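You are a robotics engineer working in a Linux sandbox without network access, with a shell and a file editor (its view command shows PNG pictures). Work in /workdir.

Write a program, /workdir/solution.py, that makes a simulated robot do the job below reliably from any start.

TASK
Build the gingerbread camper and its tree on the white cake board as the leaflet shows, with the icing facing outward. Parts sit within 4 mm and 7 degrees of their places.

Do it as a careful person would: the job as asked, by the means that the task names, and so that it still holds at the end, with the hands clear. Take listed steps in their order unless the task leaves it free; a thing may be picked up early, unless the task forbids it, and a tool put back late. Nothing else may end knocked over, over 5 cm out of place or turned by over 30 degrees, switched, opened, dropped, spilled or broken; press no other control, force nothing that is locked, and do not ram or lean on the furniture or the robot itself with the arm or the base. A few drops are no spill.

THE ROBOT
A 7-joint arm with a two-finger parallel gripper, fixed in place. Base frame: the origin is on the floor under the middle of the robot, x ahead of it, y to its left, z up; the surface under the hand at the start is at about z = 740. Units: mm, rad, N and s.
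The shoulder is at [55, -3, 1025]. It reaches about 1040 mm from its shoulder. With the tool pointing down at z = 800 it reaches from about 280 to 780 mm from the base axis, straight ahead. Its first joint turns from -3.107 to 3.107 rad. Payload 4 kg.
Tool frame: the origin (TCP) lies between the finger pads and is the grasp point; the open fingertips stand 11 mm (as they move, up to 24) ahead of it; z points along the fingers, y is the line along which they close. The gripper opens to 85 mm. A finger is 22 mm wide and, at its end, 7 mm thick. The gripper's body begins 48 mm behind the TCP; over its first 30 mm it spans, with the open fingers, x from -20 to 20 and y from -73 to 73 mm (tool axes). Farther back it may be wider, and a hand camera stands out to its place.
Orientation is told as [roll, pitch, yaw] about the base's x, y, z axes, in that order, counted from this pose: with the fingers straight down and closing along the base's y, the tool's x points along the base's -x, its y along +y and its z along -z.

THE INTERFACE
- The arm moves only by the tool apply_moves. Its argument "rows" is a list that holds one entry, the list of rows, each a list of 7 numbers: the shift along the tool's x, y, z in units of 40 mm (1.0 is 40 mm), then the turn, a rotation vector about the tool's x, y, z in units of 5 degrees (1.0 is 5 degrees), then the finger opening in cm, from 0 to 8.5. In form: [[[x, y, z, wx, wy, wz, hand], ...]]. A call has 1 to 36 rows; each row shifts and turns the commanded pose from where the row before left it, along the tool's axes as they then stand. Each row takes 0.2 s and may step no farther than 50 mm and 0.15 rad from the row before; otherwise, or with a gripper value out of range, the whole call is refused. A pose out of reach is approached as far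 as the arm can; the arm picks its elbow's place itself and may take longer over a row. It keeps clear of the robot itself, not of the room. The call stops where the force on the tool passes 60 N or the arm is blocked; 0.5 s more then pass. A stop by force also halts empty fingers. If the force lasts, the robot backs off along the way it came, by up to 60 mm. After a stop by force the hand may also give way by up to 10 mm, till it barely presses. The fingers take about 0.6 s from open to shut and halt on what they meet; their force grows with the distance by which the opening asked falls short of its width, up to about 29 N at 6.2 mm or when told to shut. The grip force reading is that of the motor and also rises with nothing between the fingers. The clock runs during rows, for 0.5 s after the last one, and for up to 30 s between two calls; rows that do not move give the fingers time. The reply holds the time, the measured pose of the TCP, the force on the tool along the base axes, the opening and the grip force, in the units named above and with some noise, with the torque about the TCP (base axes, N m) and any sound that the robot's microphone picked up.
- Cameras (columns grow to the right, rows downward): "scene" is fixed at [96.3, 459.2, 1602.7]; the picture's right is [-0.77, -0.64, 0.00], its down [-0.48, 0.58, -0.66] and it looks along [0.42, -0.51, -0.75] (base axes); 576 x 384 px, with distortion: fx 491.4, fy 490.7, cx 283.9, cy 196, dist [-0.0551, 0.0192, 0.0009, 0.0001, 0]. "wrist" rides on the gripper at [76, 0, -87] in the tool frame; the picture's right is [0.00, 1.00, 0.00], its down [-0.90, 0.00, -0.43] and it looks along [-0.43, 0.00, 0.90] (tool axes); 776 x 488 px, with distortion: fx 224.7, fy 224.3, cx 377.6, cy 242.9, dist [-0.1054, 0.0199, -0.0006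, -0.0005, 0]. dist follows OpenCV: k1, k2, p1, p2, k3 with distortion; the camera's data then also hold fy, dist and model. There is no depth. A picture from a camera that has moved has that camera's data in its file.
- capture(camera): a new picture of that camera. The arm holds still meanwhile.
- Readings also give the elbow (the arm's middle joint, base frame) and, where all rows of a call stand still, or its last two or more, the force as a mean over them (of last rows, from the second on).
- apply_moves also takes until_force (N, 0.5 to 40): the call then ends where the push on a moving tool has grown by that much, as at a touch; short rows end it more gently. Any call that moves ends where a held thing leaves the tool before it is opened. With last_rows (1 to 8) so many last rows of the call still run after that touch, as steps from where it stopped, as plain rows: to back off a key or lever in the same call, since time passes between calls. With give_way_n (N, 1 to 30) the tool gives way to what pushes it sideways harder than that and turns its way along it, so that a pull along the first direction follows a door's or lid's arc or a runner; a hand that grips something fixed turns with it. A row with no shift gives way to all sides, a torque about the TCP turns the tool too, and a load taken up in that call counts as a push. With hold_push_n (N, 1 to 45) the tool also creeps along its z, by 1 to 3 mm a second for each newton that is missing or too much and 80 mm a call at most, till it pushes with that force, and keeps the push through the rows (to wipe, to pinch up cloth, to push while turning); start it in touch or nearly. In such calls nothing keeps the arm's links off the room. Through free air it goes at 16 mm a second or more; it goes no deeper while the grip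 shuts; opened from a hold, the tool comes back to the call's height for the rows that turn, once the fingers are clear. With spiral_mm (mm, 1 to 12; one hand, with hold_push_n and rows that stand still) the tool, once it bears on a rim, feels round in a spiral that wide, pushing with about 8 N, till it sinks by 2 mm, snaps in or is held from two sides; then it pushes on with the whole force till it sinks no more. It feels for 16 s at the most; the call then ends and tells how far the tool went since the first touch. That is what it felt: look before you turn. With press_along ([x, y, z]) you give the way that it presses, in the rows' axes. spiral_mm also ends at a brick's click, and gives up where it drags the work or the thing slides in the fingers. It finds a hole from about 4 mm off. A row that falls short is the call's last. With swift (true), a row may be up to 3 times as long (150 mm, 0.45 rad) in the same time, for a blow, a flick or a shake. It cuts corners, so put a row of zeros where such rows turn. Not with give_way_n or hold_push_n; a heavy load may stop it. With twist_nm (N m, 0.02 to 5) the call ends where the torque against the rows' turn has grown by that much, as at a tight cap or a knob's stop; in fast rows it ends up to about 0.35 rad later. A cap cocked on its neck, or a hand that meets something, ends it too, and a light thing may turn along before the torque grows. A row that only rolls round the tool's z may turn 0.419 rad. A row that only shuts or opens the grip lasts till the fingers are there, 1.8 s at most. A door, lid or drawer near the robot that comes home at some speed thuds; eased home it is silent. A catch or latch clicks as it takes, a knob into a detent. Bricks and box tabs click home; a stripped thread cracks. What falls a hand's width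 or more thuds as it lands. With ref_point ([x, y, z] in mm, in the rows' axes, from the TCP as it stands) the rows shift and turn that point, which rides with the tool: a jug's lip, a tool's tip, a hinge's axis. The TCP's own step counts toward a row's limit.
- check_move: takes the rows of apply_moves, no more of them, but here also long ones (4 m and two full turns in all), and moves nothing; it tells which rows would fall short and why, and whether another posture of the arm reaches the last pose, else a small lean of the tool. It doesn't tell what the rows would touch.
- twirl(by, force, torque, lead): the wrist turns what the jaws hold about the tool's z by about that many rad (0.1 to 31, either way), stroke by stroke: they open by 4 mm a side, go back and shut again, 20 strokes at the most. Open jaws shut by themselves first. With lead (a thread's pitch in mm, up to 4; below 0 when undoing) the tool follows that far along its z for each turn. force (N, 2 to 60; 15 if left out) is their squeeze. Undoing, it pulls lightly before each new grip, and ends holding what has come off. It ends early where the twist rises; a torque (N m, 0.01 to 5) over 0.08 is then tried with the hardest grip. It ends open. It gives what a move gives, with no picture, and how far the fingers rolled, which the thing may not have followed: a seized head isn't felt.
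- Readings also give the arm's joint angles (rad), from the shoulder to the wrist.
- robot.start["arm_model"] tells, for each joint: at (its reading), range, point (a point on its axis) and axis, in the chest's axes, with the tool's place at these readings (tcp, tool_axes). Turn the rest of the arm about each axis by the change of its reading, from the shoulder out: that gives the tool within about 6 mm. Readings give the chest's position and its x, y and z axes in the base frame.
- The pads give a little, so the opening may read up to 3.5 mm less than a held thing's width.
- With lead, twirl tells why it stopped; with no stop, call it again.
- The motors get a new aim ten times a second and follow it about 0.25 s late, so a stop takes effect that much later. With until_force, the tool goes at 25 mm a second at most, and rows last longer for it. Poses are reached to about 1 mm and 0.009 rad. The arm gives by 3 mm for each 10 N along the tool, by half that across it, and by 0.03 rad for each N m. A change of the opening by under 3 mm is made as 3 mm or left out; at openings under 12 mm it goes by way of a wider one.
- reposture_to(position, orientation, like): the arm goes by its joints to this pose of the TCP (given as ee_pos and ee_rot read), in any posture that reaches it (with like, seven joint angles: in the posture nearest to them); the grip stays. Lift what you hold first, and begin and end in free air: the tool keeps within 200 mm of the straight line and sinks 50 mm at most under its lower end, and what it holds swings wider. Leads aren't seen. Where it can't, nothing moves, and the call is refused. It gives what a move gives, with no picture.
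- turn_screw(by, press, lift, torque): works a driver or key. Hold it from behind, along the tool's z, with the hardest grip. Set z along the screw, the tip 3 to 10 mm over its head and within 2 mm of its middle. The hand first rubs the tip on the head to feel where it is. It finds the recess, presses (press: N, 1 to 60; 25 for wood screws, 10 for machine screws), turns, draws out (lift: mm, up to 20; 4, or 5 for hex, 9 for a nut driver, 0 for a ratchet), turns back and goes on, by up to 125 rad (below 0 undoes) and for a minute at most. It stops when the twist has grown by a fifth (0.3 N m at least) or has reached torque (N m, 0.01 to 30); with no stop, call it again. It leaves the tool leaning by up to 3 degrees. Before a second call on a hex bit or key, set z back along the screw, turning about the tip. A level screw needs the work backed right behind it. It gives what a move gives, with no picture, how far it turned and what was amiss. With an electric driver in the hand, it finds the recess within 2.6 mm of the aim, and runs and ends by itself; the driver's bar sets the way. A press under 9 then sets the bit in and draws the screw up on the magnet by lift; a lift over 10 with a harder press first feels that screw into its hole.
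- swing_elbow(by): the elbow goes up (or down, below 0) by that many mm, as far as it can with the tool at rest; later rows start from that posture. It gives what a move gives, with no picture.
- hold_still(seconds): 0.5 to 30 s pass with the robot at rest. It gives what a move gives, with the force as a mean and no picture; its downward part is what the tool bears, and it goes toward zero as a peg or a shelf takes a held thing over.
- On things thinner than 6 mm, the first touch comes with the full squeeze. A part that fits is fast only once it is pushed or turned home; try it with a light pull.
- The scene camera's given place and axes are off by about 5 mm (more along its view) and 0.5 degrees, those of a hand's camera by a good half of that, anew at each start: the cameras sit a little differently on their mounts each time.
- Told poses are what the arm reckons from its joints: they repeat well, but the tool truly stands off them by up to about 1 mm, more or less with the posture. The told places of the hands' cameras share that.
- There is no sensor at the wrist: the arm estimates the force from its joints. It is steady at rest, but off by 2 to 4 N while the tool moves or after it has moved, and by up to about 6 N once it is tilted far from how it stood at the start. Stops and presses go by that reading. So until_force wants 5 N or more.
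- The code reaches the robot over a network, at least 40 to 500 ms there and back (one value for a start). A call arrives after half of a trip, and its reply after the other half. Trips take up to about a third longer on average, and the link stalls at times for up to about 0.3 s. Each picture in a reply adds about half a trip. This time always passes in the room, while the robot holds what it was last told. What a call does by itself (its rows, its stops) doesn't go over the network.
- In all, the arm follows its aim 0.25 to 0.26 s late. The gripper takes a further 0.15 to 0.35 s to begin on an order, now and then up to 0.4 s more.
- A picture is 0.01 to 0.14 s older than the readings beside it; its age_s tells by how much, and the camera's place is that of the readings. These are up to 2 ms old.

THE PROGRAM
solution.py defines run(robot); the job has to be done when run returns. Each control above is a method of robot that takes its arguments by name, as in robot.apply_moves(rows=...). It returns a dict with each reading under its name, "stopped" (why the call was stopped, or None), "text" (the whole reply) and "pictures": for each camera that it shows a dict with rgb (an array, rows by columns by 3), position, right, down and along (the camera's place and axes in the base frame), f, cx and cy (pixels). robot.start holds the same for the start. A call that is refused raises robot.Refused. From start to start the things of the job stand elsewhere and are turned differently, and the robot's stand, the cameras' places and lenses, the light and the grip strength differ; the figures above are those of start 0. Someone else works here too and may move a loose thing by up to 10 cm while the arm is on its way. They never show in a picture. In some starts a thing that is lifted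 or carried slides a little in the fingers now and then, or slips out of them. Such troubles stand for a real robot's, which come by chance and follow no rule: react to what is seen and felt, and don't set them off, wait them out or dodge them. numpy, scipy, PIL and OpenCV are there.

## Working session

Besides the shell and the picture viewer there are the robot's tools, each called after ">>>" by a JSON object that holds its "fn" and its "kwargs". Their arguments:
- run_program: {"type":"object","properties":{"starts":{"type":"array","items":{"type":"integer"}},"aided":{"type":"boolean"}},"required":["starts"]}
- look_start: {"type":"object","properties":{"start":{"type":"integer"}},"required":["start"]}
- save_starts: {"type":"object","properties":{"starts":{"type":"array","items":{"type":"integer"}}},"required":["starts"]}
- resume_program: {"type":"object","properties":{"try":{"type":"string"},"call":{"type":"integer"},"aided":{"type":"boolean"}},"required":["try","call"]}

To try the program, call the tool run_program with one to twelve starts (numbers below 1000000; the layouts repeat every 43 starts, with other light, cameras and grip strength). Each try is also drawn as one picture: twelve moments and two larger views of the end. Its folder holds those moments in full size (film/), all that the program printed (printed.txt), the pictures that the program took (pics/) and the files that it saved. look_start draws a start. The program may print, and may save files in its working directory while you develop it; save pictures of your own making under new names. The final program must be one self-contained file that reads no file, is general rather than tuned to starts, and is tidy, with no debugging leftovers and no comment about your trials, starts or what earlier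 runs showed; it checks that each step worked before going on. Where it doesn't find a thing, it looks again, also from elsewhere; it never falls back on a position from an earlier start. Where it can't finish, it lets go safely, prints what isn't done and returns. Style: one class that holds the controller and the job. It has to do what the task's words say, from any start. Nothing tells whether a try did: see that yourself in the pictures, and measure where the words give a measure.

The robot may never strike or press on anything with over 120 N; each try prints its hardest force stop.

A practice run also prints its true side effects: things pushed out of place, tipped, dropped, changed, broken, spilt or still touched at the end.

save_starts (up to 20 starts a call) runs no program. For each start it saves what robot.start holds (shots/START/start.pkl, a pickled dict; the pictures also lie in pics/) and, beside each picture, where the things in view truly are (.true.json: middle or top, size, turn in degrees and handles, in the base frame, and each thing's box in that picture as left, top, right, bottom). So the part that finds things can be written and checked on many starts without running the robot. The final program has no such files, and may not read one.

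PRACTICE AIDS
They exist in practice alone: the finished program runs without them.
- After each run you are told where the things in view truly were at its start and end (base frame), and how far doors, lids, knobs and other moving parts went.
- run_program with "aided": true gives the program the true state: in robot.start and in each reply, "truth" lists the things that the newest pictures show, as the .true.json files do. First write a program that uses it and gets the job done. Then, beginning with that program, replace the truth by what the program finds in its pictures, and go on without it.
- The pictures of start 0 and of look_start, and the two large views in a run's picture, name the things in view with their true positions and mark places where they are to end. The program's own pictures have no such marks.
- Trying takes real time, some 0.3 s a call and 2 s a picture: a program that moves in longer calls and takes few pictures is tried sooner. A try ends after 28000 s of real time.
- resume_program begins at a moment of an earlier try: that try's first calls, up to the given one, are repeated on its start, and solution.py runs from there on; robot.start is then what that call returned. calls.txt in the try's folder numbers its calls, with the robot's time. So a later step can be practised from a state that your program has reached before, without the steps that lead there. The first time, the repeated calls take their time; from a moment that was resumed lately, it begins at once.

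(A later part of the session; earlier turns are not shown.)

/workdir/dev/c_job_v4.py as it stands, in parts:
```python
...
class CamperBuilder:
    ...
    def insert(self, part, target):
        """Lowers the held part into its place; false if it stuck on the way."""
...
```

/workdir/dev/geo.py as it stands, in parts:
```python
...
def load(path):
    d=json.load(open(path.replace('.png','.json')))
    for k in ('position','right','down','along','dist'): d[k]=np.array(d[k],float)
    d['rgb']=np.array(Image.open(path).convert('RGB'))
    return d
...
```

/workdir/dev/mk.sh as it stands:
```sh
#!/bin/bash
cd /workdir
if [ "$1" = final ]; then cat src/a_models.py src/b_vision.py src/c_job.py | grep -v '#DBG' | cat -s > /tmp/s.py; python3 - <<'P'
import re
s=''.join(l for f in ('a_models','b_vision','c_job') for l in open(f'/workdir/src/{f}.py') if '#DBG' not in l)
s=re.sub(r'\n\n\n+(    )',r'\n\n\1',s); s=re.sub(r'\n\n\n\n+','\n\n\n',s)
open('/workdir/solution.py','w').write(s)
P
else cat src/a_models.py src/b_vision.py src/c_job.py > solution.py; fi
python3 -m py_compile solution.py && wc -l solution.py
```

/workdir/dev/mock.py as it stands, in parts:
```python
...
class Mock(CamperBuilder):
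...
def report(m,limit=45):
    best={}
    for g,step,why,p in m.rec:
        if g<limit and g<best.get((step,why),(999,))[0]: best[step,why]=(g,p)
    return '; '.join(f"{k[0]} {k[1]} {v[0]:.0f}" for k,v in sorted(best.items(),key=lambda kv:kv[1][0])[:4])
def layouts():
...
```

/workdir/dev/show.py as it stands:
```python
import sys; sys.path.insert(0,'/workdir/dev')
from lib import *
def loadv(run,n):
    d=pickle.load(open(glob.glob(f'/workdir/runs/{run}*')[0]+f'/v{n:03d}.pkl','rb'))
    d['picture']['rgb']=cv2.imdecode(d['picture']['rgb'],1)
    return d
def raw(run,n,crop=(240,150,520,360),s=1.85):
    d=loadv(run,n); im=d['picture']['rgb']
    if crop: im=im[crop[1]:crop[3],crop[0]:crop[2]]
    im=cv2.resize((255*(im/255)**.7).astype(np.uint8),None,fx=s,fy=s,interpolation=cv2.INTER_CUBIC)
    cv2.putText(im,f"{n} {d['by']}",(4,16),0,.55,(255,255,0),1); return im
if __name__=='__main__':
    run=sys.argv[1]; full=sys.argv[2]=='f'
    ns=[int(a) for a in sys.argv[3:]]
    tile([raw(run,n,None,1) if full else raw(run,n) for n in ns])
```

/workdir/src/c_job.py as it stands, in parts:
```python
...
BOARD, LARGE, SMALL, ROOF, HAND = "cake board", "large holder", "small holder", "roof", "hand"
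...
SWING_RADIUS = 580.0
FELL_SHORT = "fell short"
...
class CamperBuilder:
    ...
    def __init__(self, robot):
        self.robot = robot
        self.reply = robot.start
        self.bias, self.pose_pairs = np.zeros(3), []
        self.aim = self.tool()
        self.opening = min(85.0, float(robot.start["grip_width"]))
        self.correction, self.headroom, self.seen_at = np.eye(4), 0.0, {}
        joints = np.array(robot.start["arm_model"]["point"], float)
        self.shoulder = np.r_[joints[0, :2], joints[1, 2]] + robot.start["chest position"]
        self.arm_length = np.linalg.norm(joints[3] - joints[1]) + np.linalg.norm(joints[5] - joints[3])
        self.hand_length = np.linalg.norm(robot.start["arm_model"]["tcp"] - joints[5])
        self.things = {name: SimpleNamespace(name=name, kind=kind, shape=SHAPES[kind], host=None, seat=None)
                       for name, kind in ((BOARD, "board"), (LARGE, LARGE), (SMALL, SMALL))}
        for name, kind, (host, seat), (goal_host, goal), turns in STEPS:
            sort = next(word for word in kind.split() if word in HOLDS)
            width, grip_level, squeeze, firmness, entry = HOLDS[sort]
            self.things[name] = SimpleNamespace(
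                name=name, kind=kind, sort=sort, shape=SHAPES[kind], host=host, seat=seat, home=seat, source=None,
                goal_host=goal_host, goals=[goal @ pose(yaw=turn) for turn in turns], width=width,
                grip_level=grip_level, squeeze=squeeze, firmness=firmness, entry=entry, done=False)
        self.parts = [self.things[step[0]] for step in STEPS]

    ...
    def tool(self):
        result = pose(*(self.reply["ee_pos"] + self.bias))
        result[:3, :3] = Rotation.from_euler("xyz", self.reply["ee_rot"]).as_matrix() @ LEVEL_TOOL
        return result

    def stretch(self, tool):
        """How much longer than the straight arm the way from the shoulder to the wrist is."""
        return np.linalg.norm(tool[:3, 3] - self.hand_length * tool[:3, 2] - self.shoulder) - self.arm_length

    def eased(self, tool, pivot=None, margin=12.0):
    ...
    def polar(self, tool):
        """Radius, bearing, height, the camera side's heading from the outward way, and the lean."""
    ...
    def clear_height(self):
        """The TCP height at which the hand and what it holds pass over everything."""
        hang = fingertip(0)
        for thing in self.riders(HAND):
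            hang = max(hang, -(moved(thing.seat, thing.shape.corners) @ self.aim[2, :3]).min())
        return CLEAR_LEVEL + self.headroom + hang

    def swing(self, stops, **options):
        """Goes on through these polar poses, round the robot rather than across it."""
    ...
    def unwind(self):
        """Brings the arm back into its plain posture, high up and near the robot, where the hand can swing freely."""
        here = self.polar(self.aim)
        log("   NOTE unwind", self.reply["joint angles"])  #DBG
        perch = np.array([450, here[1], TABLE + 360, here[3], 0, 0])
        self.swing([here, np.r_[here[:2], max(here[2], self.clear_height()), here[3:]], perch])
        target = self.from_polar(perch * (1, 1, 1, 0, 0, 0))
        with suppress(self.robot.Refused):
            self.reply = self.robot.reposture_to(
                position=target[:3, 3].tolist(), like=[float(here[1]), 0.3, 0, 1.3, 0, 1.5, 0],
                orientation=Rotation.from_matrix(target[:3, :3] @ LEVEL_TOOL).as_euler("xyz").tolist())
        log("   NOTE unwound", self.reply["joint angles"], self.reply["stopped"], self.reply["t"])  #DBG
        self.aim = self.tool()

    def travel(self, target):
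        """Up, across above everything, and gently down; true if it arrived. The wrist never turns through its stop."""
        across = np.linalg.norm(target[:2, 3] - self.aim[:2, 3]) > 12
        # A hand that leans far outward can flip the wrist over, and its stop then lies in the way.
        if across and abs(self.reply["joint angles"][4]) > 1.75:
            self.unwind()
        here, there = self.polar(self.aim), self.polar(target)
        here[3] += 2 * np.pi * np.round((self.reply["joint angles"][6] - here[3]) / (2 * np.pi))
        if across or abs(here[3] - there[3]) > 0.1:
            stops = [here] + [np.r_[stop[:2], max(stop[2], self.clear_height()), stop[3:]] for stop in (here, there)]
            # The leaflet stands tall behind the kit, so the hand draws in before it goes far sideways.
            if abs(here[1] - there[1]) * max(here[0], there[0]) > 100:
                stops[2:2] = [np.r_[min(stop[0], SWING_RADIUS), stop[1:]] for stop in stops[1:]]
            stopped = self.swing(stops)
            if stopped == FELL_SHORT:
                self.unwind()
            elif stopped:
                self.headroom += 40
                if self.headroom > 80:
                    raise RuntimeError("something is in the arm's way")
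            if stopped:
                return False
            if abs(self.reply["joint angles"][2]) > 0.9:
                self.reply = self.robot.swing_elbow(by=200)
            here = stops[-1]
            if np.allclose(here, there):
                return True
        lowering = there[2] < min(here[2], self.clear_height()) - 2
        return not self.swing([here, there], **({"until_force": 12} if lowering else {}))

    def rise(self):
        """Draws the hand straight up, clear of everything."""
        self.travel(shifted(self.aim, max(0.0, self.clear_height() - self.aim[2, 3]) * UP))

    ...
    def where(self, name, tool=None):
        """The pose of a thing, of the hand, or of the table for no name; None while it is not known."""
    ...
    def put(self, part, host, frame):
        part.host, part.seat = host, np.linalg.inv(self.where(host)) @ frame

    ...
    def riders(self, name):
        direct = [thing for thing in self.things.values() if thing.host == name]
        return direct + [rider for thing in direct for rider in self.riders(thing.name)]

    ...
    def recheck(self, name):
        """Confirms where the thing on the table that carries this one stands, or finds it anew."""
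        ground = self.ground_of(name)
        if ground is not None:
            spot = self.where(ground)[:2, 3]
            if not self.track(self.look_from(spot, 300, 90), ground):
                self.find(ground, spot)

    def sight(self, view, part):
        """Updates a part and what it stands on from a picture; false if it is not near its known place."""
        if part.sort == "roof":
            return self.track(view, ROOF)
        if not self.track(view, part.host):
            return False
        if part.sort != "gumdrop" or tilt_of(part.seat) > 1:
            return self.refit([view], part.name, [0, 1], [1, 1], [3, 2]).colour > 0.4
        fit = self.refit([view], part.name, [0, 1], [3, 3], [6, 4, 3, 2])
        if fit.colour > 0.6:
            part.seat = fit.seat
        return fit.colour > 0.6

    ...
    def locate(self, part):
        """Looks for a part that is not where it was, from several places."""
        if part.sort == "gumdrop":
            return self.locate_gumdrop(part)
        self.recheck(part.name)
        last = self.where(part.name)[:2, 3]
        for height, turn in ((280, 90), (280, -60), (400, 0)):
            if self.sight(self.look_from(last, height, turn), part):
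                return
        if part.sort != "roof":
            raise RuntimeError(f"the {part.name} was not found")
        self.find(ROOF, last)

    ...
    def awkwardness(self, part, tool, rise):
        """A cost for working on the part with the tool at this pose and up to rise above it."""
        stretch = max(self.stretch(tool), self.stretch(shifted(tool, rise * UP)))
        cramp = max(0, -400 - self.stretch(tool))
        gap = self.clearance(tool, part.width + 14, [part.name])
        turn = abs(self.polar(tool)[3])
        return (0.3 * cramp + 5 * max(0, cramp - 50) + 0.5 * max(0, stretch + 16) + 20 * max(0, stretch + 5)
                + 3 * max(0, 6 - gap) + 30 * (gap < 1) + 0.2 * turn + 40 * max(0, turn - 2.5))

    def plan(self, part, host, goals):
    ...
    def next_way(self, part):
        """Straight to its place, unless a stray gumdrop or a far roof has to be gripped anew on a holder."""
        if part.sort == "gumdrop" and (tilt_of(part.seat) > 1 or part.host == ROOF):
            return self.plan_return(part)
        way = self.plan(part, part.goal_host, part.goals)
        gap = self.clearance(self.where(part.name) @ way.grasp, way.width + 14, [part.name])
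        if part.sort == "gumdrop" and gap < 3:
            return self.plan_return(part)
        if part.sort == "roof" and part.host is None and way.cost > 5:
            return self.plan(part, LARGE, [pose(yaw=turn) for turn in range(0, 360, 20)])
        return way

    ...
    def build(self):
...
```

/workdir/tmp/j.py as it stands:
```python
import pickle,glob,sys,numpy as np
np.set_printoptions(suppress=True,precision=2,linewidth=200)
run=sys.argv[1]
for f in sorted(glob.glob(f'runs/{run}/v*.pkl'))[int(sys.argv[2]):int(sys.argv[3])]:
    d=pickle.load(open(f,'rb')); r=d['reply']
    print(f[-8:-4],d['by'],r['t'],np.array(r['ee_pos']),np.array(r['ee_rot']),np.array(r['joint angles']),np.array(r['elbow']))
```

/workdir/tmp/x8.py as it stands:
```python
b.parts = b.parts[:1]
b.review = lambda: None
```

>>> {"fn": "resume_program", "kwargs": {"try": "059_start156", "call": 201, "aided": true}}

```text
start 156: the program ran to its end; ended at 565 s after 105 calls; force stops 0; side effects: none; picture: runs/061_start156/film.png
truly, at the start (base frame, mm): slotted cake board middle [446.0, -541.0, 751.0], turned -38.0 degrees; door side cookie middle [593.0, -185.0, 801.0], turned -164.0 degrees; window side cookie middle [613.0, -258.0, 801.0], turned 16.0 degrees; end wall cookie middle [680.0, -317.0, 793.0], turned -164.0 degrees; chocolate wheel cookie middle [199.0, -623.0, 771.0], turned -131.0 degrees; end wall cookie middle [587.0, -343.0, 793.0], turned -164.0 degrees; chocolate wheel cookie middle [139.0, -692.0, 771.0], turned -131.0 degrees; roof cookie middle [310.0, -838.0, 751.0], turned 61.0 degrees; red gumdrop middle [99.0, -670.0, 772.0], turned -131.0 degrees; green gumdrop middle [171.0, -586.0, 772.0], turned -131.0 degrees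; yellow gumdrop middle [135.0, -628.0, 772.0], turned -131.0 degrees; forked tree cookie middle [241.0, -659.0, 792.0], turned -131.0 degrees; pointed tree cookie middle [180.0, -728.0, 796.0], turned -131.0 degrees; large cookie holder middle [613.0, -258.0, 751.0], turned -164.0 degrees; small cookie holder middle [176.0, -664.0, 751.0], turned -131.0 degrees
truly, at the end (base frame, mm): slotted cake board middle [446.0, -541.0, 751.0], turned -38.0 degrees; door side cookie middle [394.0, -546.0, 801.0], turned -39.0 degrees; window side cookie middle [439.0, -489.0, 801.0], turned 142.0 degrees; end wall cookie middle [466.0, -556.0, 793.0], turned 52.0 degrees; chocolate wheel cookie middle [432.0, -464.0, 771.0], turned 142.0 degrees; end wall cookie middle [369.0, -479.0, 794.0], turned -128.0 degrees; roof cookie middle [346.0, -547.0, 812.0], turned 135.0 degrees; red gumdrop middle [99.0, -670.0, 772.0], turned -131.0 degrees; green gumdrop middle [171.0, -586.0, 772.0], turned -131.0 degrees; yellow gumdrop middle [135.0, -628.0, 772.0], turned -131.0 degrees; forked tree cookie middle [241.0, -659.0, 792.0], turned -131.0 degrees; pointed tree cookie middle [180.0, -728.0, 796.0], turned -131.0 degrees
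Stopped: the large holder was not found.
Not done: roof.
```

```bash
cd /workdir; cut -c1-230 runs/061_start156/log.txt | head -90; python tmp/j.py 061_start156 0 14
```

```text
STEP roof 352.9
   plan roof: cost 6.9 large holder heading 180 pitch 54 lean 0 goal 16
   v1 fit roof: [ 0.25  0.01 -0.11] +-[0.12 0.15 0.18] share 0.89 n 362 colour 0.82 area 9242 least 0.83
   v2 fit roof: [ 0.31 -0.14  0.21] +-[0.1  0.11 0.12] share 0.80 n 290 colour 0.85 area 13725 least 0.71
   v3 fit roof: [-0.23 -0.08] +-[0.1  0.08] share 0.78 n 319 colour 0.77 area 18909 least 0.66
   aside [-0.45  0.68  0.9  -0.07 -0.49 -0.08]
   grip asked 25.55 gap 26.1 force 0.5 [0.3, 1.9, -0.3]
   grip asked 24.20 gap 26.1 force 7.5 [0.2, 1.9, -0.4]
   closed 26.1 7.5 [0.2, 1.9, -0.4] [-0.48  0.67  0.86 -0.03 -0.43 -0.14]
   lifted 26.1 7.2 [0.7, 0.3, -2.5]
   v4 fit roof: [ 1.34  0.86  1.01 -2.21 -0.09] +-[0.39 0.09 0.3  0.4  0.17] share 0.79 n 280 colour 0.77 area 16076 least 0.58
   v5 fit roof: [ 0.55 -0.36  0.04 -0.31 -0.02] +-[0.32 0.09 0.3  0.31 0.18] share 0.81 n 305 colour 0.72 area 16368 least 0.59
   v5 fit large holder: [0. 0. 0.] +-[10. 10.  5.] share 0.00 n 0 colour 0.82 area 13 least 0.00
   NOTE unwind [-0.942, 0.665, -0.691, 2.18, 2.707, 0.663, -2.473]
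   NOTE unwound [0.312, 0.522, 1.295, 1.323, 2.641, -1.646, -2.665] None 389.4
   v6 fit large holder: [ 0.47 -0.84 -0.02] +-[0.12 0.12 0.09] share 0.92 n 273 colour 0.96 area 25321 least 0.89
   NOTE unwind [-0.243, 0.871, 0.75, 0.958, 2.587, -1.489, -1.168]
   NOTE unwound [0.017, 0.394, 0.873, 1.311, 2.84, -1.571, -1.189] None 397.6
   v7 fit roof: [-0.37 -0.07  0.39  0.36 -0.02] +-[0.32 0.09 0.32 0.3  0.18] share 0.80 n 285 colour 0.79 area 16254 least 0.53
   v7 fit large holder: [0. 0. 0.] +-[10. 10.  5.] share 0.00 n 0 colour 0.00 area 0 least 0.00
   v8 fit roof: [-0.6  -0.04 -0.63  0.69  0.02] +-[0.33 0.09 0.29 0.31 0.17] share 0.84 n 302 colour 0.76 area 16317 least 0.65
   v8 fit large holder: [-0.15 -0.09  0.01] +-[0.17 0.15 0.1 ] share 0.96 n 121 colour 0.94 area 8315 least 0.91
   v9 fit roof: [-0.03 -0.03  0.02 -0.03 -0.04] +-[0.33 0.09 0.29 0.32 0.18] share 0.83 n 295 colour 0.76 area 16330 least 0.61
   v9 fit large holder: [-0.39  0.37  0.03] +-[0.13 0.1  0.07] share 0.95 n 168 colour 0.95 area 14765 least 0.87
   above [-0.01 -0.33  0.29  0.04 -0.09 -0.26] -390
   down [ 0.53  0.02 -0.16  0.06 -0.09 -0.2 ] [1.7, 1.2, 0.1]
   seated [-0.15  0.41  0.33] [1.6, 0.7, 2.7] 26.1 7.6
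   v10 fit roof: [ 1.22 -0.22 -1.66 -0.07  1.58  0.07] +-[0.17 0.12 0.6  0.43 0.5  0.12] share 0.77 n 284 colour 0.85 area 14208 least 0.56
   plan roof: cost 1.6 cake board heading 270 pitch 0 lean 0 goal 0
   v11 fit large holder: [ 0.5  -1.05 -0.09] +-[0.08 0.08 0.08] share 0.94 n 887 colour 0.83 area 29110 least 0.93
   v11 fit roof: [ 0.43 -0.03 -0.01] +-[0.09 0.08 0.1 ] share 0.93 n 626 colour 0.73 area 11856 least 0.91
   v12 fit large holder: [-0.34  0.48  0.08] +-[0.06 0.06 0.05] share 0.81 n 826 colour 0.83 area 53861 least 0.66
   v12 fit roof: [ 0.35 -0.16 -0.14] +-[0.08 0.06 0.09] share 0.81 n 588 colour 0.74 area 20826 least 0.72
   v13 fit roof: [-0.3  0.1] +-[0.07 0.04] share 0.82 n 572 colour 0.67 area 27310 least 0.76
   aside [-0.15  0.02  0.29 -0.11  0.11  0.15]
   grip asked 33.55 gap 33.9 force 0.4 [0.2, 0.7, -0.6]
   grip asked 32.20 gap 33.9 force 7.2 [0.3, 0.4, -0.9]
   closed 33.9 7.2 [0.3, 0.4, -0.9] [ 0.2   0.01 -0.01 -0.11  0.11  0.15]
   lifted 33.9 7.7 [-0.2, 1.0, -2.3]
   v14 fit roof: [-0.52  0.08 -0.23 -0.02 -0.12] +-[0.07 0.07 0.11 0.19 0.07] share 0.82 n 590 colour 0.71 area 26758 least 0.78
   NOTE unwind [-0.162, 0.974, 0.592, 1.187, 2.609, -1.131, -1.223]
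   NOTE unwound [0.059, 0.375, 0.766, 1.306, 2.887, -1.557, -1.319] None 448.8
   stopped: fell short [-78.6  57.6 -32.8   0.    0.1 -38.4] [-0.4, 0.4, -0.4] 7.3 [-0.312, 1.311, 1.997, 1.257, 1.707, -2.046, -3.056]
   NOTE unwind [-0.312, 1.311, 1.997, 1.257, 1.707, -2.046, -3.056]
   NOTE unwound [-0.129, 0.88, 1.897, 1.307, 2.211, -1.99, -3.021] None 456.5
   v15 fit roof: [ 1.22  0.16  7.57 -5.14  0.16] +-[0.14 0.11 0.28 0.52 0.1 ] share 0.43 n 287 colour 0.75 area 25457 least 0.09
   v15 fit cake board: [-1.06  0.44  0.13] +-[0.12 0.09 0.07] share 0.91 n 823 colour 0.80 area 18364 least 0.88
   NOTE unwind [-0.129, 0.88, 1.897, 1.307, 2.211, -1.99, -3.021]
   NOTE unwound [-0.126, 0.887, 1.897, 1.307, 2.217, -1.99, -3.021] None 458.0
   stopped: stopped in row 25: the held thing left the tool; the commanded pose is now the measured one [-1.1 -1.1 -0.4  0.2 -0.1  0.1] [0.1, 0.2, -0.5] 0.1 [-0.803, 1.082, 1.073, 0.583, 2.241, -1.735, -1.21]
   v16 fit cake board: [ 0.51 -0.14 -0.  ] +-[0.1  0.06 0.05] share 0.92 n 622 colour 0.74 area 29817 least 0.88
   NOTE unwind [-0.801, 1.08, 1.073, 0.588, 2.239, -1.731, -1.208]
   NOTE unwound [-1.025, 0.33, 0.031, 1.283, -0.01, 1.531, 0.012] None 482.8
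   LOST
   v18 fit large holder: [-0.3   0.63 -0.07] +-[0.11 0.11 0.08] share 0.33 n 304 colour 0.60 area 28321 least 0.27
   search large holder: [ 612.5 -256.7  762.    -0.    -0.  -164.1] merit 0.20
   search large holder: [ 592.9 -250.9  762.    -0.    -0.  -163.8] merit 0.33
   search large holder: [ 612.  -257.2  762.    -0.    -0.  -164.2] merit 0.26
   search large holder: [ 612.6 -257.2  762.    -0.    -0.  -164.1] merit 0.26
   search large holder: [ 612.2 -256.8  762.    -0.    -0.  -164.1] merit 0.25
   search large holder: [ 679.7 -644.3  762.     0.     0.   -76.2] merit 0.07
   search large holder: [  94.7 -778.2  762.     0.     0.   179.4] merit 0.05
   search large holder: [ 612.3 -256.2  762.    -0.    -0.  -164.1] merit 0.28
   search large holder: [ 612.1 -256.5  762.    -0.    -0.  -164.2] merit 0.26
   search large holder: [ 416.3 -151.2  762.     0.     0.   -17.5] merit 0.02
   lag [ 2.1  2.5  1.6  0.   0.1 -0.3] [] [-1.817, 0.651, -0.173, 0.862, 0.103, 1.635, 1.62]
   search large holder: [  34.3 -733.8  762.     0.     0.   175.7] merit 0.01
   search large holder: [616.2 625.5 762.    0.    0.  144.8] merit 0.01
GAVE UP the large holder was not found
v001 reach_for 355.6 [ 313.1 -829.3  913.9] [0.01 0.94 1.08] [-0.97  1.28  0.28  0.45  0.64  1.   -1.32] [ 283.8 -336.2 1142.9]
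v002 reach_for 361.9 [ 313.4 -829.3  806.6] [0.01 0.94 1.08] [-0.95  1.42  0.34  0.49  0.65  0.89 -1.46] [ 296.1 -343.1 1086. ]
v003 reach_for 367.7 [ 313.3 -827.7  770.3] [0.01 0.94 1.08] [-0.95  1.48  0.36  0.47  0.66  0.87 -1.5 ] [ 298.9 -344.9 1061. ]
v004 pick 376.3 [ 314.4 -827.4  790. ] [-0.    0.95  1.07] [-0.94  1.44  0.36  0.5   0.65  0.87 -1.5 ] [ 300.1 -342.  1076.9]
v005 carry 384.6 [ 601.4 -250.7  924.3] [0.   0.98 2.73] [-0.94  0.67 -0.69  2.18  2.71  0.66 -2.47] [ 205.1 -211.  1357.9]
v006 recheck 394.9 [ 586.6 -312.   951.8] [-0.    0.01 -2.  ] [-0.24  0.87  0.75  0.96  2.59 -1.49 -1.17] [ 374.   -85.1 1292. ]
v007 carry 402.3 [ 600.5 -252.3  979.5] [0.01 0.98 2.73] [ 0.11  0.47  0.76  2.17  0.67 -0.52 -0.78] [ 254.9   15.1 1397. ]
v008 carry 409.5 [ 600.7 -252.1  826.5] [0.01 0.98 2.72] [ 0.07  0.95  0.73  2.24  0.35 -0.99 -0.69] [ 405.    15.7 1266. ]
v009 carry 411.4 [ 601.  -252.2  806.1] [0.   0.97 2.72] [ 0.05  1.    0.7   2.22  0.33 -1.   -0.69] [ 416.1   12.  1249. ]
v010 inspect 423.6 [ 600.7 -252.2  829.7] [-0.01  0.96  2.72] [ 0.05  0.92  0.71  2.23  0.39 -0.95 -0.7 ] [ 398.    10.1 1275. ]
v011 reach_for 429.1 [ 611.4 -257.4  915.6] [ 0.   -0.   -1.99] [-0.17  0.86  0.63  1.05  2.67 -1.36 -1.28] [ 376.9  -60.  1295.1]
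v012 reach_for 433.6 [ 612.6 -256.9  830.1] [-0.    0.01 -1.99] [-0.16  0.96  0.61  1.16  2.61 -1.18 -1.23] [ 400.9  -62.  1263. ]
v013 reach_for 439.6 [ 611.9 -256.3  794.3] [-0.   -0.   -1.99] [-0.17  1.    0.58  1.19  2.6  -1.1  -1.22] [ 409.9  -65.1 1250.1]
v014 pick 445.3 [ 611.  -256.4  812.1] [ 0.   -0.   -1.99] [-0.16  0.97  0.59  1.19  2.61 -1.13 -1.22] [ 404.   -63.1 1257.8]
```

View /workdir/runs/061_start156/film.png

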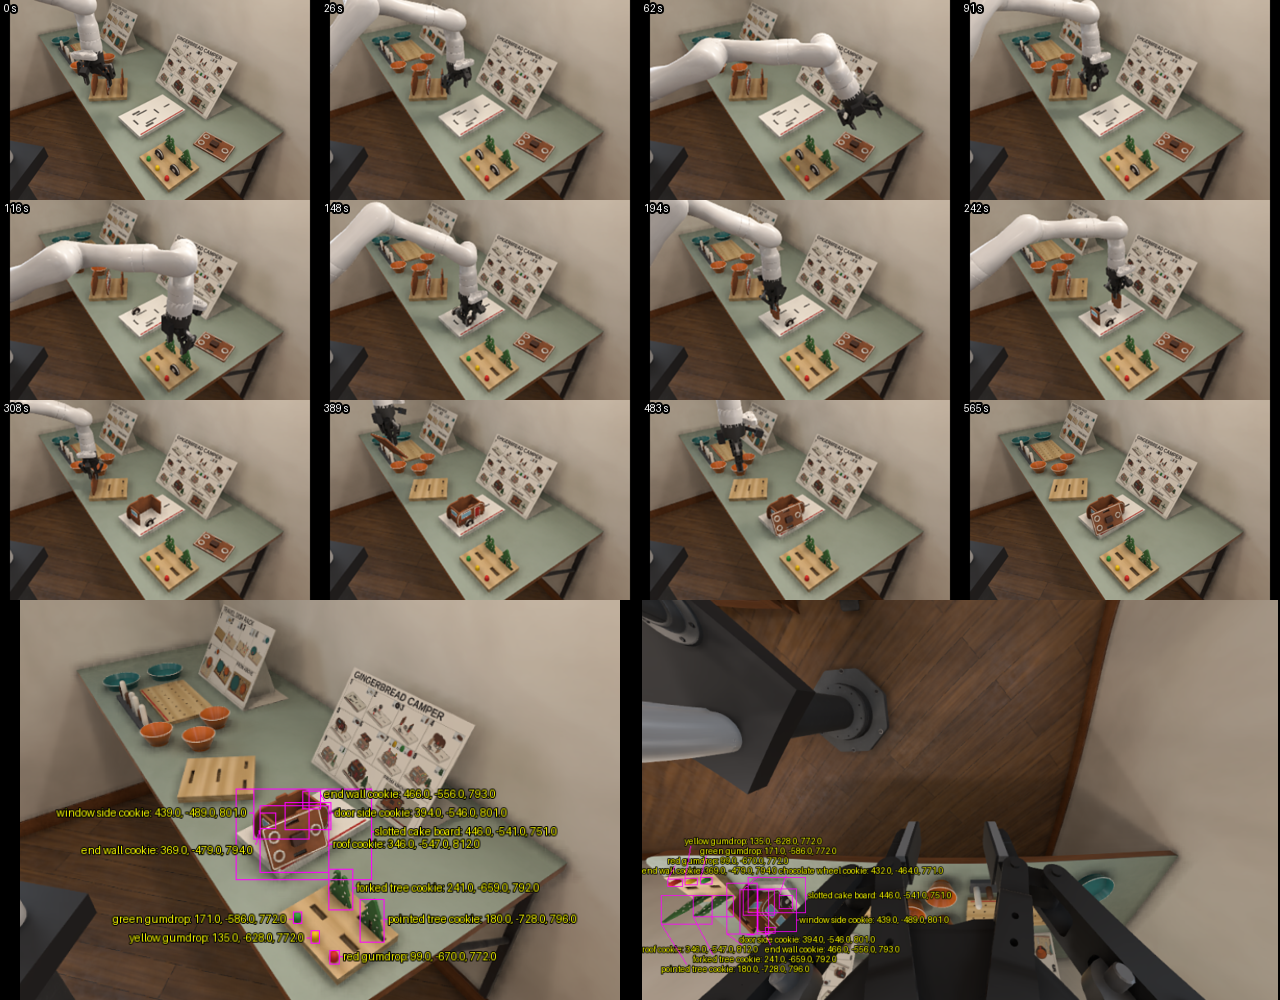

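```bash
cd /workdir && python - <<'E'
p='src/c_job.py'; s=open(p).read()
def rep(a,b):
    global s
    assert s.count(a)==1,(s.count(a),a); s=s.replace(a,b)
rep('''        self.arm_length = np.linalg.norm(joints[3] - joints[1]) + np.linalg.norm(joints[5] - joints[3])
''','''        self.upper_arm, self.forearm = np.linalg.norm(joints[[3, 5]] - joints[[1, 3]], axis=1)
''')
rep('''    def stretch(self, tool):
        """How much longer than the straight arm the way from the shoulder to the wrist is."""
        return np.linalg.norm(tool[:3, 3] - self.hand_length * tool[:3, 2] - self.shoulder) - self.arm_length
''','''    def wrist(self, tool):
        """The way from the shoulder to the wrist."""
        return tool[:3, 3] - self.hand_length * tool[:3, 2] - self.shoulder

    def stretch(self, tool):
        """How much longer than the straight arm the way to the wrist is."""
        return np.linalg.norm(self.wrist(tool)) - self.upper_arm - self.forearm

    def bend(self, tool):
        """How far the hand points down from the forearm's line, with the elbow up; below zero the wrist may flip."""
        wrist = self.wrist(tool)
        span, radius = np.linalg.norm(wrist), np.hypot(*wrist[:2])
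        cosine = (self.forearm ** 2 + span ** 2 - self.upper_arm ** 2) / (2 * self.forearm * span)
        slope = np.arctan2(wrist[2], radius) - np.arccos(np.clip(cosine, -1, 1))
        return tool[:3, 2] @ [*np.sin(slope) * wrist[:2] / radius, -np.cos(slope)]
''')
rep('''        """Brings the arm back into its plain posture, high up and near the robot, where the hand can swing freely."""
''','''        """Brings a flipped wrist back, high up and near the robot, where the empty hand can swing freely."""
''')
rep('''        self.swing([here, np.r_[here[:2], max(here[2], self.clear_height()), here[3:]], perch])
''','''        self.swing([here, perch])
''')
a=s.index('    def travel(self, target):'); b=s.index('    def rise(self):')
s=s[:a]+'''    def route(self, here, there):
        """The polar poses that lead from one to over another, above everything."""
        ends = [np.r_[end[:2], max(end[2], self.clear_height()), end[3:]] for end in (here, there)]
        if abs(here[1] - there[1]) * max(here[0], there[0]) < 100:
            return [here, *ends]
        # The leaflet stands tall behind the kit, so the hand draws in before it goes far sideways,
        # and there it gives up a lean that it only needs far out.
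        near = min(ends, key=lambda end: end[0])
        inner = [np.r_[min(end[0], SWING_RADIUS), end[1:3], (near if np.hypot(*end[4:]) > 0.4 else end)[3:]]
                 for end in ends]
        return [here, ends[0], *inner, ends[1]]

    def travel(self, target, may_unwind=True):
        """Up, across, and gently down; true if it arrived. The wrist never turns through its stop."""
        here, there = self.polar(self.aim), self.polar(target)
        here[3] += 2 * np.pi * np.round((self.reply["joint angles"][6] - here[3]) / (2 * np.pi))
        if np.linalg.norm(target[:2, 3] - self.aim[:2, 3]) > 12 or abs(here[3] - there[3]) > 0.1:
            stops = self.route(here, there)
            stopped = self.swing(stops)
            if stopped and stopped != FELL_SHORT:
                self.headroom += 40
                if self.headroom > 80:
                    raise RuntimeError("something is in the arm's way")
            elif may_unwind and not self.riders(HAND) and (stopped or abs(self.reply["joint angles"][4]) > 1.6):
                self.unwind()
                return self.travel(target, may_unwind=False)
            if stopped:
                return False
            if abs(self.reply["joint angles"][2]) > 0.9:
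                self.reply = self.robot.swing_elbow(by=200)
            here = stops[-1]
            if np.allclose(here, there):
                return True
        lowering = there[2] < min(here[2], self.clear_height()) - 2
        return not self.swing([here, there], **({"until_force": 12} if lowering else {}))

'''+s[b:]
rep('''        turn = abs(self.polar(tool)[3])
        return (0.3 * cramp + 5 * max(0, cramp - 50) + 0.5 * max(0, stretch + 16) + 20 * max(0, stretch + 5)
                + 3 * max(0, 6 - gap) + 30 * (gap < 1) + 0.2 * turn + 40 * max(0, turn - 2.5))
''','''        turn, bend = abs(self.polar(tool)[3]), self.bend(tool)
        return (0.3 * cramp + 5 * max(0, cramp - 50) + 0.5 * max(0, stretch + 16) + 20 * max(0, stretch + 5)
                + 3 * max(0, 6 - gap) + 30 * (gap < 1) + 0.2 * turn + 40 * max(0, turn - 2.5)
                + max(0, 0.3 - bend) + 10 * max(0, -0.15 - bend))
''')
rep('''way.cost > 5:''','''way.cost > 5.5:''')
rep('''        self.recheck(part.name)
        last = self.where(part.name)[:2, 3]
''','''        if part.sort == "roof":
            self.put(part, None, self.where(ROOF))
        self.recheck(part.name)
        last = self.where(part.name)[:2, 3]
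''')
open(p,'w').write(s)
E
dev/mk.sh; cat > dev/mock4.py <<'E'
from mock import *
import io,contextlib
class M(Mock):
    def next_way(s,part):
        w=super().next_way(part)
        if part.sort=='roof':
            t=s.where(w.host)@w.goal@w.grasp; p=s.polar(t)
            s.out.append(f"{w.host[:5]} cost {w.cost:.1f} lean {np.degrees(np.hypot(*p[4:])):.0f} head {np.degrees(p[3]):.0f} r {p[0]:.0f} bend {s.bend(t):.2f}")
        return w
for key,l in layouts().items():
    m=M(l); m.out=[]
    with contextlib.redirect_stdout(io.StringIO()) as o: m.build()
    b=min(m.rec,key=lambda r:m.bend(r[3]))
    print(key[0],' | '.join(m.out),f"|| minbend {m.bend(b[3]):.2f} {b[1]} {b[2]} || gap {min(r[0] for r in m.rec):.0f} t {m.reply['t']:.0f}",report(m,30),'' if 'built' in o.getvalue() else o.getvalue(),flush=True)
E
cd dev && time python mock4.py; cd .. && python - <<'E'
import sys; sys.path.insert(0,'dev')
from mock import *
m=Mock({})
for run in ('055_start113','059_start191','054_start63'):
  for f in sorted(glob.glob(f'runs/{run}/v*.pkl'))[48:62]:
    d=pickle.load(open(f,'rb')); j=d['reply']['joint angles']; print(f[-8:-4],round(m.bend(d['tool']),2),round(np.sin(j[5])*np.cos(j[4]),2),j[2],end=' ; ')
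  print()
E
```

```text
1477 solution.py
0 cake  cost 1.5 lean 0 head 86 r 399 bend 0.71 || minbend 0.46 second wheel set_down || gap 50 t 293  
1 cake  cost 4.0 lean 20 head 118 r 546 bend 0.94 || minbend 0.57 roof travel/reach_for/pick || gap 75 t 297  
2 cake  cost 0.4 lean 0 head 78 r 652 bend 0.97 || minbend 0.54 roof reach_for/pick || gap 54 t 300  
3 cake  cost 0.4 lean 0 head 28 r 428 bend 0.74 || minbend 0.47 first wheel set_down || gap 64 t 301  
4 cake  cost 0.4 lean 0 head -76 r 435 bend 0.75 || minbend 0.46 second wheel set_down || gap 102 t 282  
5 cake  cost 0.1 lean 0 head -16 r 491 bend 0.80 || minbend 0.54 green gumdrop reach_for/pick || gap 38 t 277  
6 cake  cost 5.0 lean 30 head 10 r 558 bend 0.17 || minbend 0.17 roof set_down || gap 38 t 284  
7 cake  cost 1.6 lean 10 head -74 r 605 bend 0.88 || minbend 0.66 green gumdrop reach_for/pick || gap 76 t 302  
8 cake  cost 1.5 lean 10 head 30 r 497 bend 0.65 || minbend 0.58 green gumdrop travel/look_round || gap 111 t 295  
9 cake  cost 1.6 lean 10 head 109 r 437 bend 0.80 || minbend 0.46 second wheel set_down || gap 99 t 285  
10 cake  cost 2.1 lean 10 head 19 r 459 bend 0.59 || minbend 0.54 first wheel set_down || gap 54 t 294  
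11 cake  cost 1.5 lean 10 head 3 r 535 bend 0.67 || minbend 0.61 forked tree set_down || gap 79 t 298  
12 cake  cost 2.6 lean 10 head -82 r 535 bend 0.83 || minbend 0.61 forked tree set_down || gap 63 t 291  
13 large cost 6.1 lean 38 head 57 r 545 bend 0.29 | cake  cost 0.2 lean 0 head 19 r 594 bend 0.91 || minbend 0.29 roof set_down || gap 102 t 315  
13 large cost 6.1 lean 38 head 57 r 545 bend 0.28 | cake  cost 0.2 lean 0 head 19 r 596 bend 0.92 || minbend 0.28 roof set_down || gap 126 t 315  
14 cake  cost 2.7 lean 20 head -31 r 470 bend 0.42 || minbend 0.42 roof set_down || gap 65 t 287  
15 cake  cost 0.4 lean 0 head -109 r 448 bend 0.76 || minbend 0.43 green gumdrop reach_for/pick || gap 76 t 293  
16 cake  cost 1.5 lean 0 head 91 r 480 bend 0.79 || minbend 0.55 second wheel set_down || gap 31 t 278  
17 cake  cost 0.5 lean 0 head 18 r 503 bend 0.82 || minbend 0.59 red gumdrop travel/look_round || gap 22 t 299 roof pick 22 
18 cake  cost 5.1 lean 30 head -104 r 619 bend 0.89 || minbend 0.51 forked tree set_down || gap 75 t 297  
19 cake  cost 5.3 lean 38 head 6 r 542 bend -0.14 || minbend -0.14 roof set_down || gap 66 t 302  
20 cake  cost 5.1 lean 30 head 93 r 534 bend 0.81 || minbend 0.57 roof reach_for/pick || gap 26 t 291 roof travel/carry 26 
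21 cake  cost 0.5 lean 0 head 11 r 505 bend 0.82 || minbend 0.56 green gumdrop reach_for/pick || gap 109 t 293  
22 large cost 3.9 lean 30 head 33 r 639 bend 0.27 | cake  cost 1.6 lean 0 head 119 r 529 bend 0.85 || minbend 0.27 roof set_down || gap 57 t 318  
23 cake  cost 5.2 lean 38 head 8 r 612 bend -0.01 || minbend -0.01 roof set_down || gap 67 t 299  
23 cake  cost 5.2 lean 38 head 8 r 613 bend -0.01 || minbend -0.01 roof set_down || gap 128 t 300  
24 cake  cost 0.2 lean 0 head -8 r 554 bend 0.87 || minbend 0.61 green gumdrop reach_for/pick || gap 101 t 277  
25 cake  cost 2.9 lean 20 head 102 r 416 bend 0.79 || minbend 0.44 first wheel set_down || gap 83 t 295  
26 cake  cost 0.4 lean 0 head 15 r 540 bend 0.86 || minbend 0.59 green gumdrop reach_for/pick || gap 67 t 301  
27 large cost 7.1 lean 54 head 62 r 605 bend 0.27 | cake  cost 0.5 lean 0 head 17 r 628 bend 0.95 || minbend 0.27 roof set_down || gap 71 t 343  
28 large cost 4.0 lean 30 head -47 r 592 bend 0.34 | cake  cost 0.6 lean 0 head 26 r 526 bend 0.84 || minbend 0.34 roof set_down || gap 97 t 314  
29 cake  cost 1.5 lean 10 head 30 r 497 bend 0.65 || minbend 0.59 red gumdrop travel/look_round || gap 101 t 300  
30 cake  cost 1.4 lean 10 head -9 r 467 bend 0.59 || minbend 0.56 red gumdrop travel/look_round || gap 77 t 275  
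31 cake  cost 0.3 lean 0 head 21 r 395 bend 0.71 || minbend 0.42 first wheel set_down || gap 45 t 296  
v049 0.97 0.96 0.236 ; v050 0.52 0.8 1.063 ; v051 0.43 0.74 1.066 ; v052 0.41 0.73 1.072 ; v053 0.41 0.73 1.063 ; v054 -0.44 -0.45 0.536 ; v055 0.99 0.95 -0.393 ; v056 -0.37 -0.37 -0.108 ; v057 -0.77 -0.77 -0.096 ; v058 -0.8 -0.8 -0.094 ; v059 -0.75 -0.75 -0.108 ; v060 0.96 0.91 -0.447 ; v061 0.89 0.84 -0.417 ; v062 0.85 0.81 -0.401 ; 
v049 0.9 0.9 0.143 ; v050 0.72 0.8 0.553 ; v051 0.58 0.66 0.559 ; v052 0.54 0.62 0.562 ; v053 0.56 0.64 0.56 ; v054 -0.0 -0.0 -0.274 ; v055 -0.07 -0.07 -0.225 ; v056 -0.02 -0.02 -0.262 ; v057 0.98 0.97 -0.115 ; v058 0.91 0.9 -0.127 ; v059 0.88 0.87 -0.12 ; v060 0.95 0.93 -0.265 ; v061 0.93 0.91 -0.291 ; v062 0.73 0.58 -0.522 ; 
v049 0.88 0.88 0.138 ; v050 0.78 0.77 0.079 ; v051 0.63 0.62 0.045 ; v052 0.58 0.57 0.031 ; v053 0.6 0.6 0.038 ; v054 0.35 0.35 0.213 ; v055 0.08 0.08 0.14 ; v056 0.02 0.02 0.124 ; v057 0.08 0.08 0.14 ; v058 0.94 0.87 0.59 ; v059 0.84 0.78 0.55 ; v060 0.8 0.74 0.529 ; v061 0.82 0.76 0.539 ; v062 0.89 0.88 0.284 ; 
real	1m16.263s
user	1m15.809s
sys	0m0.285s
```

```bash
cd /workdir && python dev/mkres.py 059_start156 60 tmp/x8.py
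```

```text
1477 solution.py
step roof call 234 (if no scene pictures were taken) 78 77
```

>>> {"fn": "resume_program", "kwargs": {"try": "059_start156", "call": 234, "aided": true}}

```text
start 156: the program ran to its end; ended at 593 s after 77 calls; force stops 0; side effects: none; picture: runs/062_start156/film.png
truly, at the start (base frame, mm): slotted cake board middle [446.0, -541.0, 751.0], turned -38.0 degrees; door side cookie middle [593.0, -185.0, 801.0], turned -164.0 degrees; window side cookie middle [613.0, -258.0, 801.0], turned 16.0 degrees; end wall cookie middle [680.0, -317.0, 793.0], turned -164.0 degrees; chocolate wheel cookie middle [199.0, -623.0, 771.0], turned -131.0 degrees; end wall cookie middle [587.0, -343.0, 793.0], turned -164.0 degrees; chocolate wheel cookie middle [139.0, -692.0, 771.0], turned -131.0 degrees; roof cookie middle [310.0, -838.0, 751.0], turned 61.0 degrees; red gumdrop middle [99.0, -670.0, 772.0], turned -131.0 degrees; green gumdrop middle [171.0, -586.0, 772.0], turned -131.0 degrees; yellow gumdrop middle [135.0, -628.0, 772.0], turned -131.0 degrees; forked tree cookie middle [241.0, -659.0, 792.0], turned -131.0 degrees; pointed tree cookie middle [180.0, -728.0, 796.0], turned -131.0 degrees; large cookie holder middle [613.0, -258.0, 751.0], turned -164.0 degrees; small cookie holder middle [176.0, -664.0, 751.0], turned -131.0 degrees
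truly, at the end (base frame, mm): slotted cake board middle [446.0, -541.0, 751.0], turned -38.0 degrees; door side cookie middle [393.0, -547.0, 801.0], turned -38.0 degrees; window side cookie middle [441.0, -487.0, 802.0], turned 142.0 degrees; chocolate wheel cookie middle [432.0, -464.0, 771.0], turned 142.0 degrees; end wall cookie middle [368.0, -479.0, 793.0], turned -128.0 degrees; chocolate wheel cookie middle [367.0, -545.0, 771.0], turned 142.0 degrees; roof cookie middle [409.0, -541.0, 865.0], turned 30.0 degrees; red gumdrop middle [99.0, -670.0, 772.0], turned -131.0 degrees; green gumdrop middle [171.0, -586.0, 772.0], turned -131.0 degrees; yellow gumdrop middle [135.0, -628.0, 772.0], turned -131.0 degrees; forked tree cookie middle [241.0, -659.0, 792.0], turned -131.0 degrees; pointed tree cookie middle [180.0, -728.0, 796.0], turned -131.0 degrees
Stopped: the roof was not found.
Not done: roof.
```

```bash
cd /workdir; cut -c1-200 runs/062_start156/log.txt | head -60; dev/mk.sh
```

```text
STEP roof 414.2
   plan roof: cost 1.6 cake board heading 270 pitch 0 lean 0 goal 0
   v1 fit large holder: [ 0.52 -0.65  0.1 ] +-[0.08 0.08 0.08] share 0.90 n 891 colour 0.83 area 29190 least 0.85
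   v1 fit roof: [ 0.39 -0.    0.  ] +-[0.09 0.08 0.1 ] share 0.89 n 623 colour 0.74 area 11854 least 0.85
   v2 fit large holder: [-0.66  0.36  0.03] +-[0.06 0.07 0.06] share 0.80 n 826 colour 0.83 area 55036 least 0.66
   v2 fit roof: [ 0.42 -0.05  0.05] +-[0.08 0.07 0.09] share 0.80 n 599 colour 0.75 area 21294 least 0.73
   v3 fit roof: [-0.37  0.12] +-[0.07 0.05] share 0.83 n 571 colour 0.70 area 27128 least 0.78
   aside [-0.75  0.13 -0.43 -0.11 -0.   -0.16]
   grip asked 33.55 gap 33.9 force 0.6 [-0.2, 0.7, -0.9]
   grip asked 32.20 gap 33.9 force 7.6 [0.6, 0.5, 0.3]
   closed 33.9 7.6 [0.6, 0.5, 0.3] [-0.4  -1.16  0.67 -0.    0.   -0.16]
   lifted 33.9 7.1 [0.1, -0.2, -1.8]
   v4 fit roof: [-0.23 -0.45 -0.01 -0.15 -0.15] +-[0.07 0.07 0.11 0.18 0.07] share 0.77 n 540 colour 0.71 area 26433 least 0.68
   stopped: fell short [-78.8  31.8  -0.3   0.1   0.2 -42. ] [0.5, 0.8, -1.6] 7.5 [-0.344, 1.393, 2.025, 1.203, 1.583, -2.051, -3.06]
   v5 fit roof: [-0.38  0.31 -0.14  0.06  0.08] +-[0.06 0.07 0.11 0.17 0.06] share 0.83 n 575 colour 0.80 area 26324 least 0.79
   v5 fit cake board: [-0.3   0.5   0.15] +-[0.09 0.05 0.05] share 0.90 n 714 colour 0.79 area 41449 least 0.84
   v6 fit cake board: [-0.22 -0.18 -0.05] +-[0.1  0.06 0.05] share 0.92 n 627 colour 0.73 area 29862 least 0.90
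   stopped: fell short [ 14.   -6.   -6.6   0.4   0.2 -46.7] [0.4, 0.4, -0.8] 7.6 [-0.59, 1.318, 1.883, 0.878, 1.571, -1.963, -3.06]
   v7 fit roof: [-0.13  0.17  6.53  0.77  0.08] +-[0.07 0.07 0.12 0.18 0.07] share 0.78 n 569 colour 0.80 area 24974 least 0.70
   v7 fit cake board: [-0.23 -0.01 -0.08] +-[0.12 0.09 0.07] share 0.88 n 391 colour 0.88 area 19204 least 0.82
   v8 fit cake board: [ 0.14 -0.09  0.1 ] +-[0.11 0.06 0.05] share 0.91 n 598 colour 0.73 area 29403 least 0.90
   stopped: fell short [ 13.9  -5.6  -5.7  -0.2   0.3 -47.7] [0.1, -0.1, -0.6] 8.0 [-0.597, 1.271, 1.784, 0.846, 1.66, -1.93, -3.056]
   v9 fit roof: [-0.09  0.04  0.11  0.06  0.07] +-[0.08 0.08 0.13 0.18 0.07] share 0.77 n 561 colour 0.80 area 24941 least 0.68
   v9 fit cake board: [-0.    0.16 -0.08] +-[0.13 0.09 0.07] share 0.85 n 391 colour 0.87 area 19531 least 0.78
   v10 fit cake board: [ 0.27 -0.22  0.08] +-[0.1  0.06 0.05] share 0.91 n 616 colour 0.73 area 29210 least 0.88
   stopped: fell short [ 15.4  -6.   -5.1  -0.1   0.5 -47.8] [-0.2, 0.9, -1.2] 7.6 [-0.604, 1.276, 1.798, 0.841, 1.644, -1.936, -3.053]
   v11 fit roof: [-0.02  0.08  0.04 -0.04 -0.03] +-[0.08 0.07 0.12 0.18 0.07] share 0.78 n 565 colour 0.80 area 24930 least 0.68
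   v11 fit cake board: [-0.51  0.16 -0.05] +-[0.13 0.09 0.07] share 0.87 n 389 colour 0.88 area 19064 least 0.80
   v12 fit cake board: [ 0.57 -0.04  0.03] +-[0.1  0.06 0.05] share 0.91 n 609 colour 0.72 area 29239 least 0.89
   stopped: fell short [ 14.6  -5.5  -5.1   0.    0.3 -47.9] [0.0, 0.6, -1.0] 7.7 [-0.609, 1.307, 1.881, 0.843, 1.562, -1.979, -3.053]
   v13 fit roof: [-0.    0.    0.03 -0.03  0.04] +-[0.08 0.08 0.13 0.18 0.07] share 0.79 n 574 colour 0.80 area 24952 least 0.72
   v13 fit cake board: [-0.38  0.17 -0.04] +-[0.12 0.09 0.07] share 0.84 n 383 colour 0.87 area 19331 least 0.78
   v14 fit cake board: [ 0.19 -0.3   0.06] +-[0.1  0.06 0.05] share 0.93 n 617 colour 0.74 area 29417 least 0.89
   stopped: fell short [ 13.4  -5.9  -5.6  -0.2   0.3 -47.9] [-0.5, 0.2, -0.9] 7.3 [-0.607, 1.307, 1.881, 0.841, 1.564, -1.979, -3.056]
   v15 fit roof: [ 0.03  0.04  0.04 -0.03  0.01] +-[0.08 0.07 0.12 0.18 0.07] share 0.79 n 579 colour 0.81 area 24950 least 0.71
   v15 fit cake board: [-0.47  0.03 -0.09] +-[0.12 0.09 0.07] share 0.89 n 402 colour 0.88 area 19490 least 0.81
   v16 fit cake board: [ 0.53 -0.13  0.09] +-[0.11 0.06 0.05] share 0.93 n 633 colour 0.73 area 29341 least 0.89
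   stopped: stopped in row 17: the held thing left the tool; the commanded pose is now the measured one [ 20.5  -6.7  -7.9   0.    0.1 -57.8] [0.0, 0.2, -0.2] 0.1 [-0.71, 0.993, 0.916, 0.808, 2.407, -
   LOST
   NOTE unwind [-0.314, 0.829, 0.539, 0.953, 2.756, -1.449, -1.26]
   NOTE unwound [-0.548, 0.332, -0.021, 1.281, 0.007, 1.531, 0.0] None 547.2
   v18 fit roof: [ 1.43 -4.43 -0.85] +-[0.67 0.78 1.  ] share 0.02 n 15 colour 0.30 area 11756 least 0.01
   search roof: [ 514.2 -103.1  740.    -0.    -0.  -139.3] merit 0.01
   search roof: [ 598.3 -722.6  740.     0.     0.    58. ] merit 0.19
   search roof: [ 689.  -677.   740.    -0.    -0.  -149.5] merit 0.08
   search roof: [ 371.3 -524.5  740.     0.     0.   141.7] merit 0.09
   search roof: [ 374.3 -232.9  740.     0.     0.    60.2] merit 0.01
   search roof: [ 586.6    1.2  740.    -0.    -0.  -113.3] merit 0.01
   lag [ 0.7  2.6  2.5  0.3  0.2 -0.3] [] [-1.759, 0.649, -0.026, 0.859, 0.012, 1.641, 1.677]
   search roof: [  -2.2 -716.3  740.     0.     0.    79.8] merit 0.01
   search roof: [705.4  97.3 740.   -0.   -0.  -96.6] merit 0.02
GAVE UP the roof was not found
1477 solution.py
```

```bash
cd /workdir && cat dev/replay.py; grep -n -A42 '^def sweep' src/b_vision.py; python dev/show.py 062_start156 c 18 19 21 22
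```

```text
import sys; sys.path.insert(0,'/workdir/dev')
from show import *
import builtins
def log(*a): pass
import lib; lib.log=log
STARTS={}; M0=pose(76.3,0,-86.6,pitch=-25.5)@pose(yaw=90)
def builder(run,n):
    """a CamperBuilder in the state of dump n, and its view"""
    d=loadv(run,n)
    if 0 not in STARTS: STARTS[0]=pickle.load(open('/workdir/shots/0/start.pkl','rb'))
    b=CamperBuilder(SimpleNamespace(start=STARTS[0]))
    b.reply=d['reply']; b.correction=d['correction']
    for k,(h,s) in d['state'].items(): b.things[k].host,b.things[k].seat=h,s
    v=make_view(d['picture'],b.correction); v.tool=d.get('tool',v.told@np.linalg.inv(M0)); b.bias=d.get('bias',np.zeros(3))
    v.blinds=[(make_shape(hand_faces(b.reply["grip_width"])), v.tool)]; v.number=n
    return b,v,d
def bodies_of(b,v): return [(t.shape,b.where(t.name,v.tool)) for t in b.known()]
248:def sweep(view, bodies, level, centre, radius, cell=5.0):
249-    """The likeliest poses, with their scores, of an assembly that stands at this level near the centre."""
250-    margin, size = int(260 / cell), int(2 * radius / cell) + 1
251-    ticks = (np.arange(size + 2 * margin) - margin) * cell - radius
252-    grid = np.stack(np.meshgrid(ticks, ticks, indexing="ij"), axis=-1) + centre[:2]
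253-    hidden = render(view, []).label > 0
254-    suits = [cv2.dilate(np.where(hidden, np.float32(0.3), layer), np.ones((2, 2))) for layer in likeness(view)]
255-    yaws = np.arange(0, 360, 6)
256-    scores = np.zeros((len(yaws), size, size), np.float32)
257-    pixels, maps = {}, {}
258-    for score, yaw in zip(scores, yaws):
259-        if yaw % 18 == 0:
260-            points, colours = landmarks(view.camera[:3, 3], bodies, pose(*centre[:2], level, yaw + 6))
261-        spots = np.clip(np.round(moved(pose(yaw=yaw), points)[:, :2] / cell).astype(int) + margin, 0, 2 * margin)
262-        heights = np.round(points[:, 2] / 7.5) * 7.5
263-        for colour in np.unique(colours):
264-            group, total = colours == colour, np.zeros((size, size), np.float32)
265-            for (i, j), height in zip(spots[group], heights[group]):
266-                if height not in pixels:
267-                    pixels[height] = project(view, np.dstack([grid, np.full(grid.shape[:2], level + height)]))[0]
268-                if (height, colour) not in maps:
269-                    maps[height, colour] = sample(suits[colour], pixels[height], 0.3)
270-                total += maps[height, colour][i:i + size, j:j + size]
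271-            score += np.log1p(8 * total / group.sum()) * group.mean()
272-    found = []
273-    for _ in range(4):
274-        k, i, j = np.unravel_index(scores.argmax(), scores.shape)
275-        found.append((scores[k, i, j], pose(*grid[i + margin, j + margin], level, yaws[k])))
276-        scores[np.arange(k - 5, k + 6) % len(yaws), max(i - 10, 0):i + 11, max(j - 10, 0):j + 11] = 0
277-    return found
278-
279-
280-def silhouette(view, colour, centre):
281-    """How far the blob of this colour round a gumdrop's centre reaches in each of the WAYS, in pixels."""
282-    pixel, depth = project(view, centre)
283-    grid = np.stack(np.meshgrid(*[np.linspace(-22, 22, 89)] * 2), axis=-1)
284-    pixels, radii = pixel + grid * view.matrix[0, 0] / depth, np.linalg.norm(grid, axis=-1)
285-    rgb = sample(view.image, pixels) + 1
286-    suits = sample(likeness(view)[COLOUR_INDEX[colour]], pixels) * (radii < 12)
287-    if suits.max() < 0.5:
288-        return None
289-    core = np.median(rgb[suits > 0.6 * suits.max()], axis=0)
290-    strange = np.linalg.norm(rgb / np.linalg.norm(rgb, axis=-1, keepdims=True) - core / np.linalg.norm(core), axis=-1)
```

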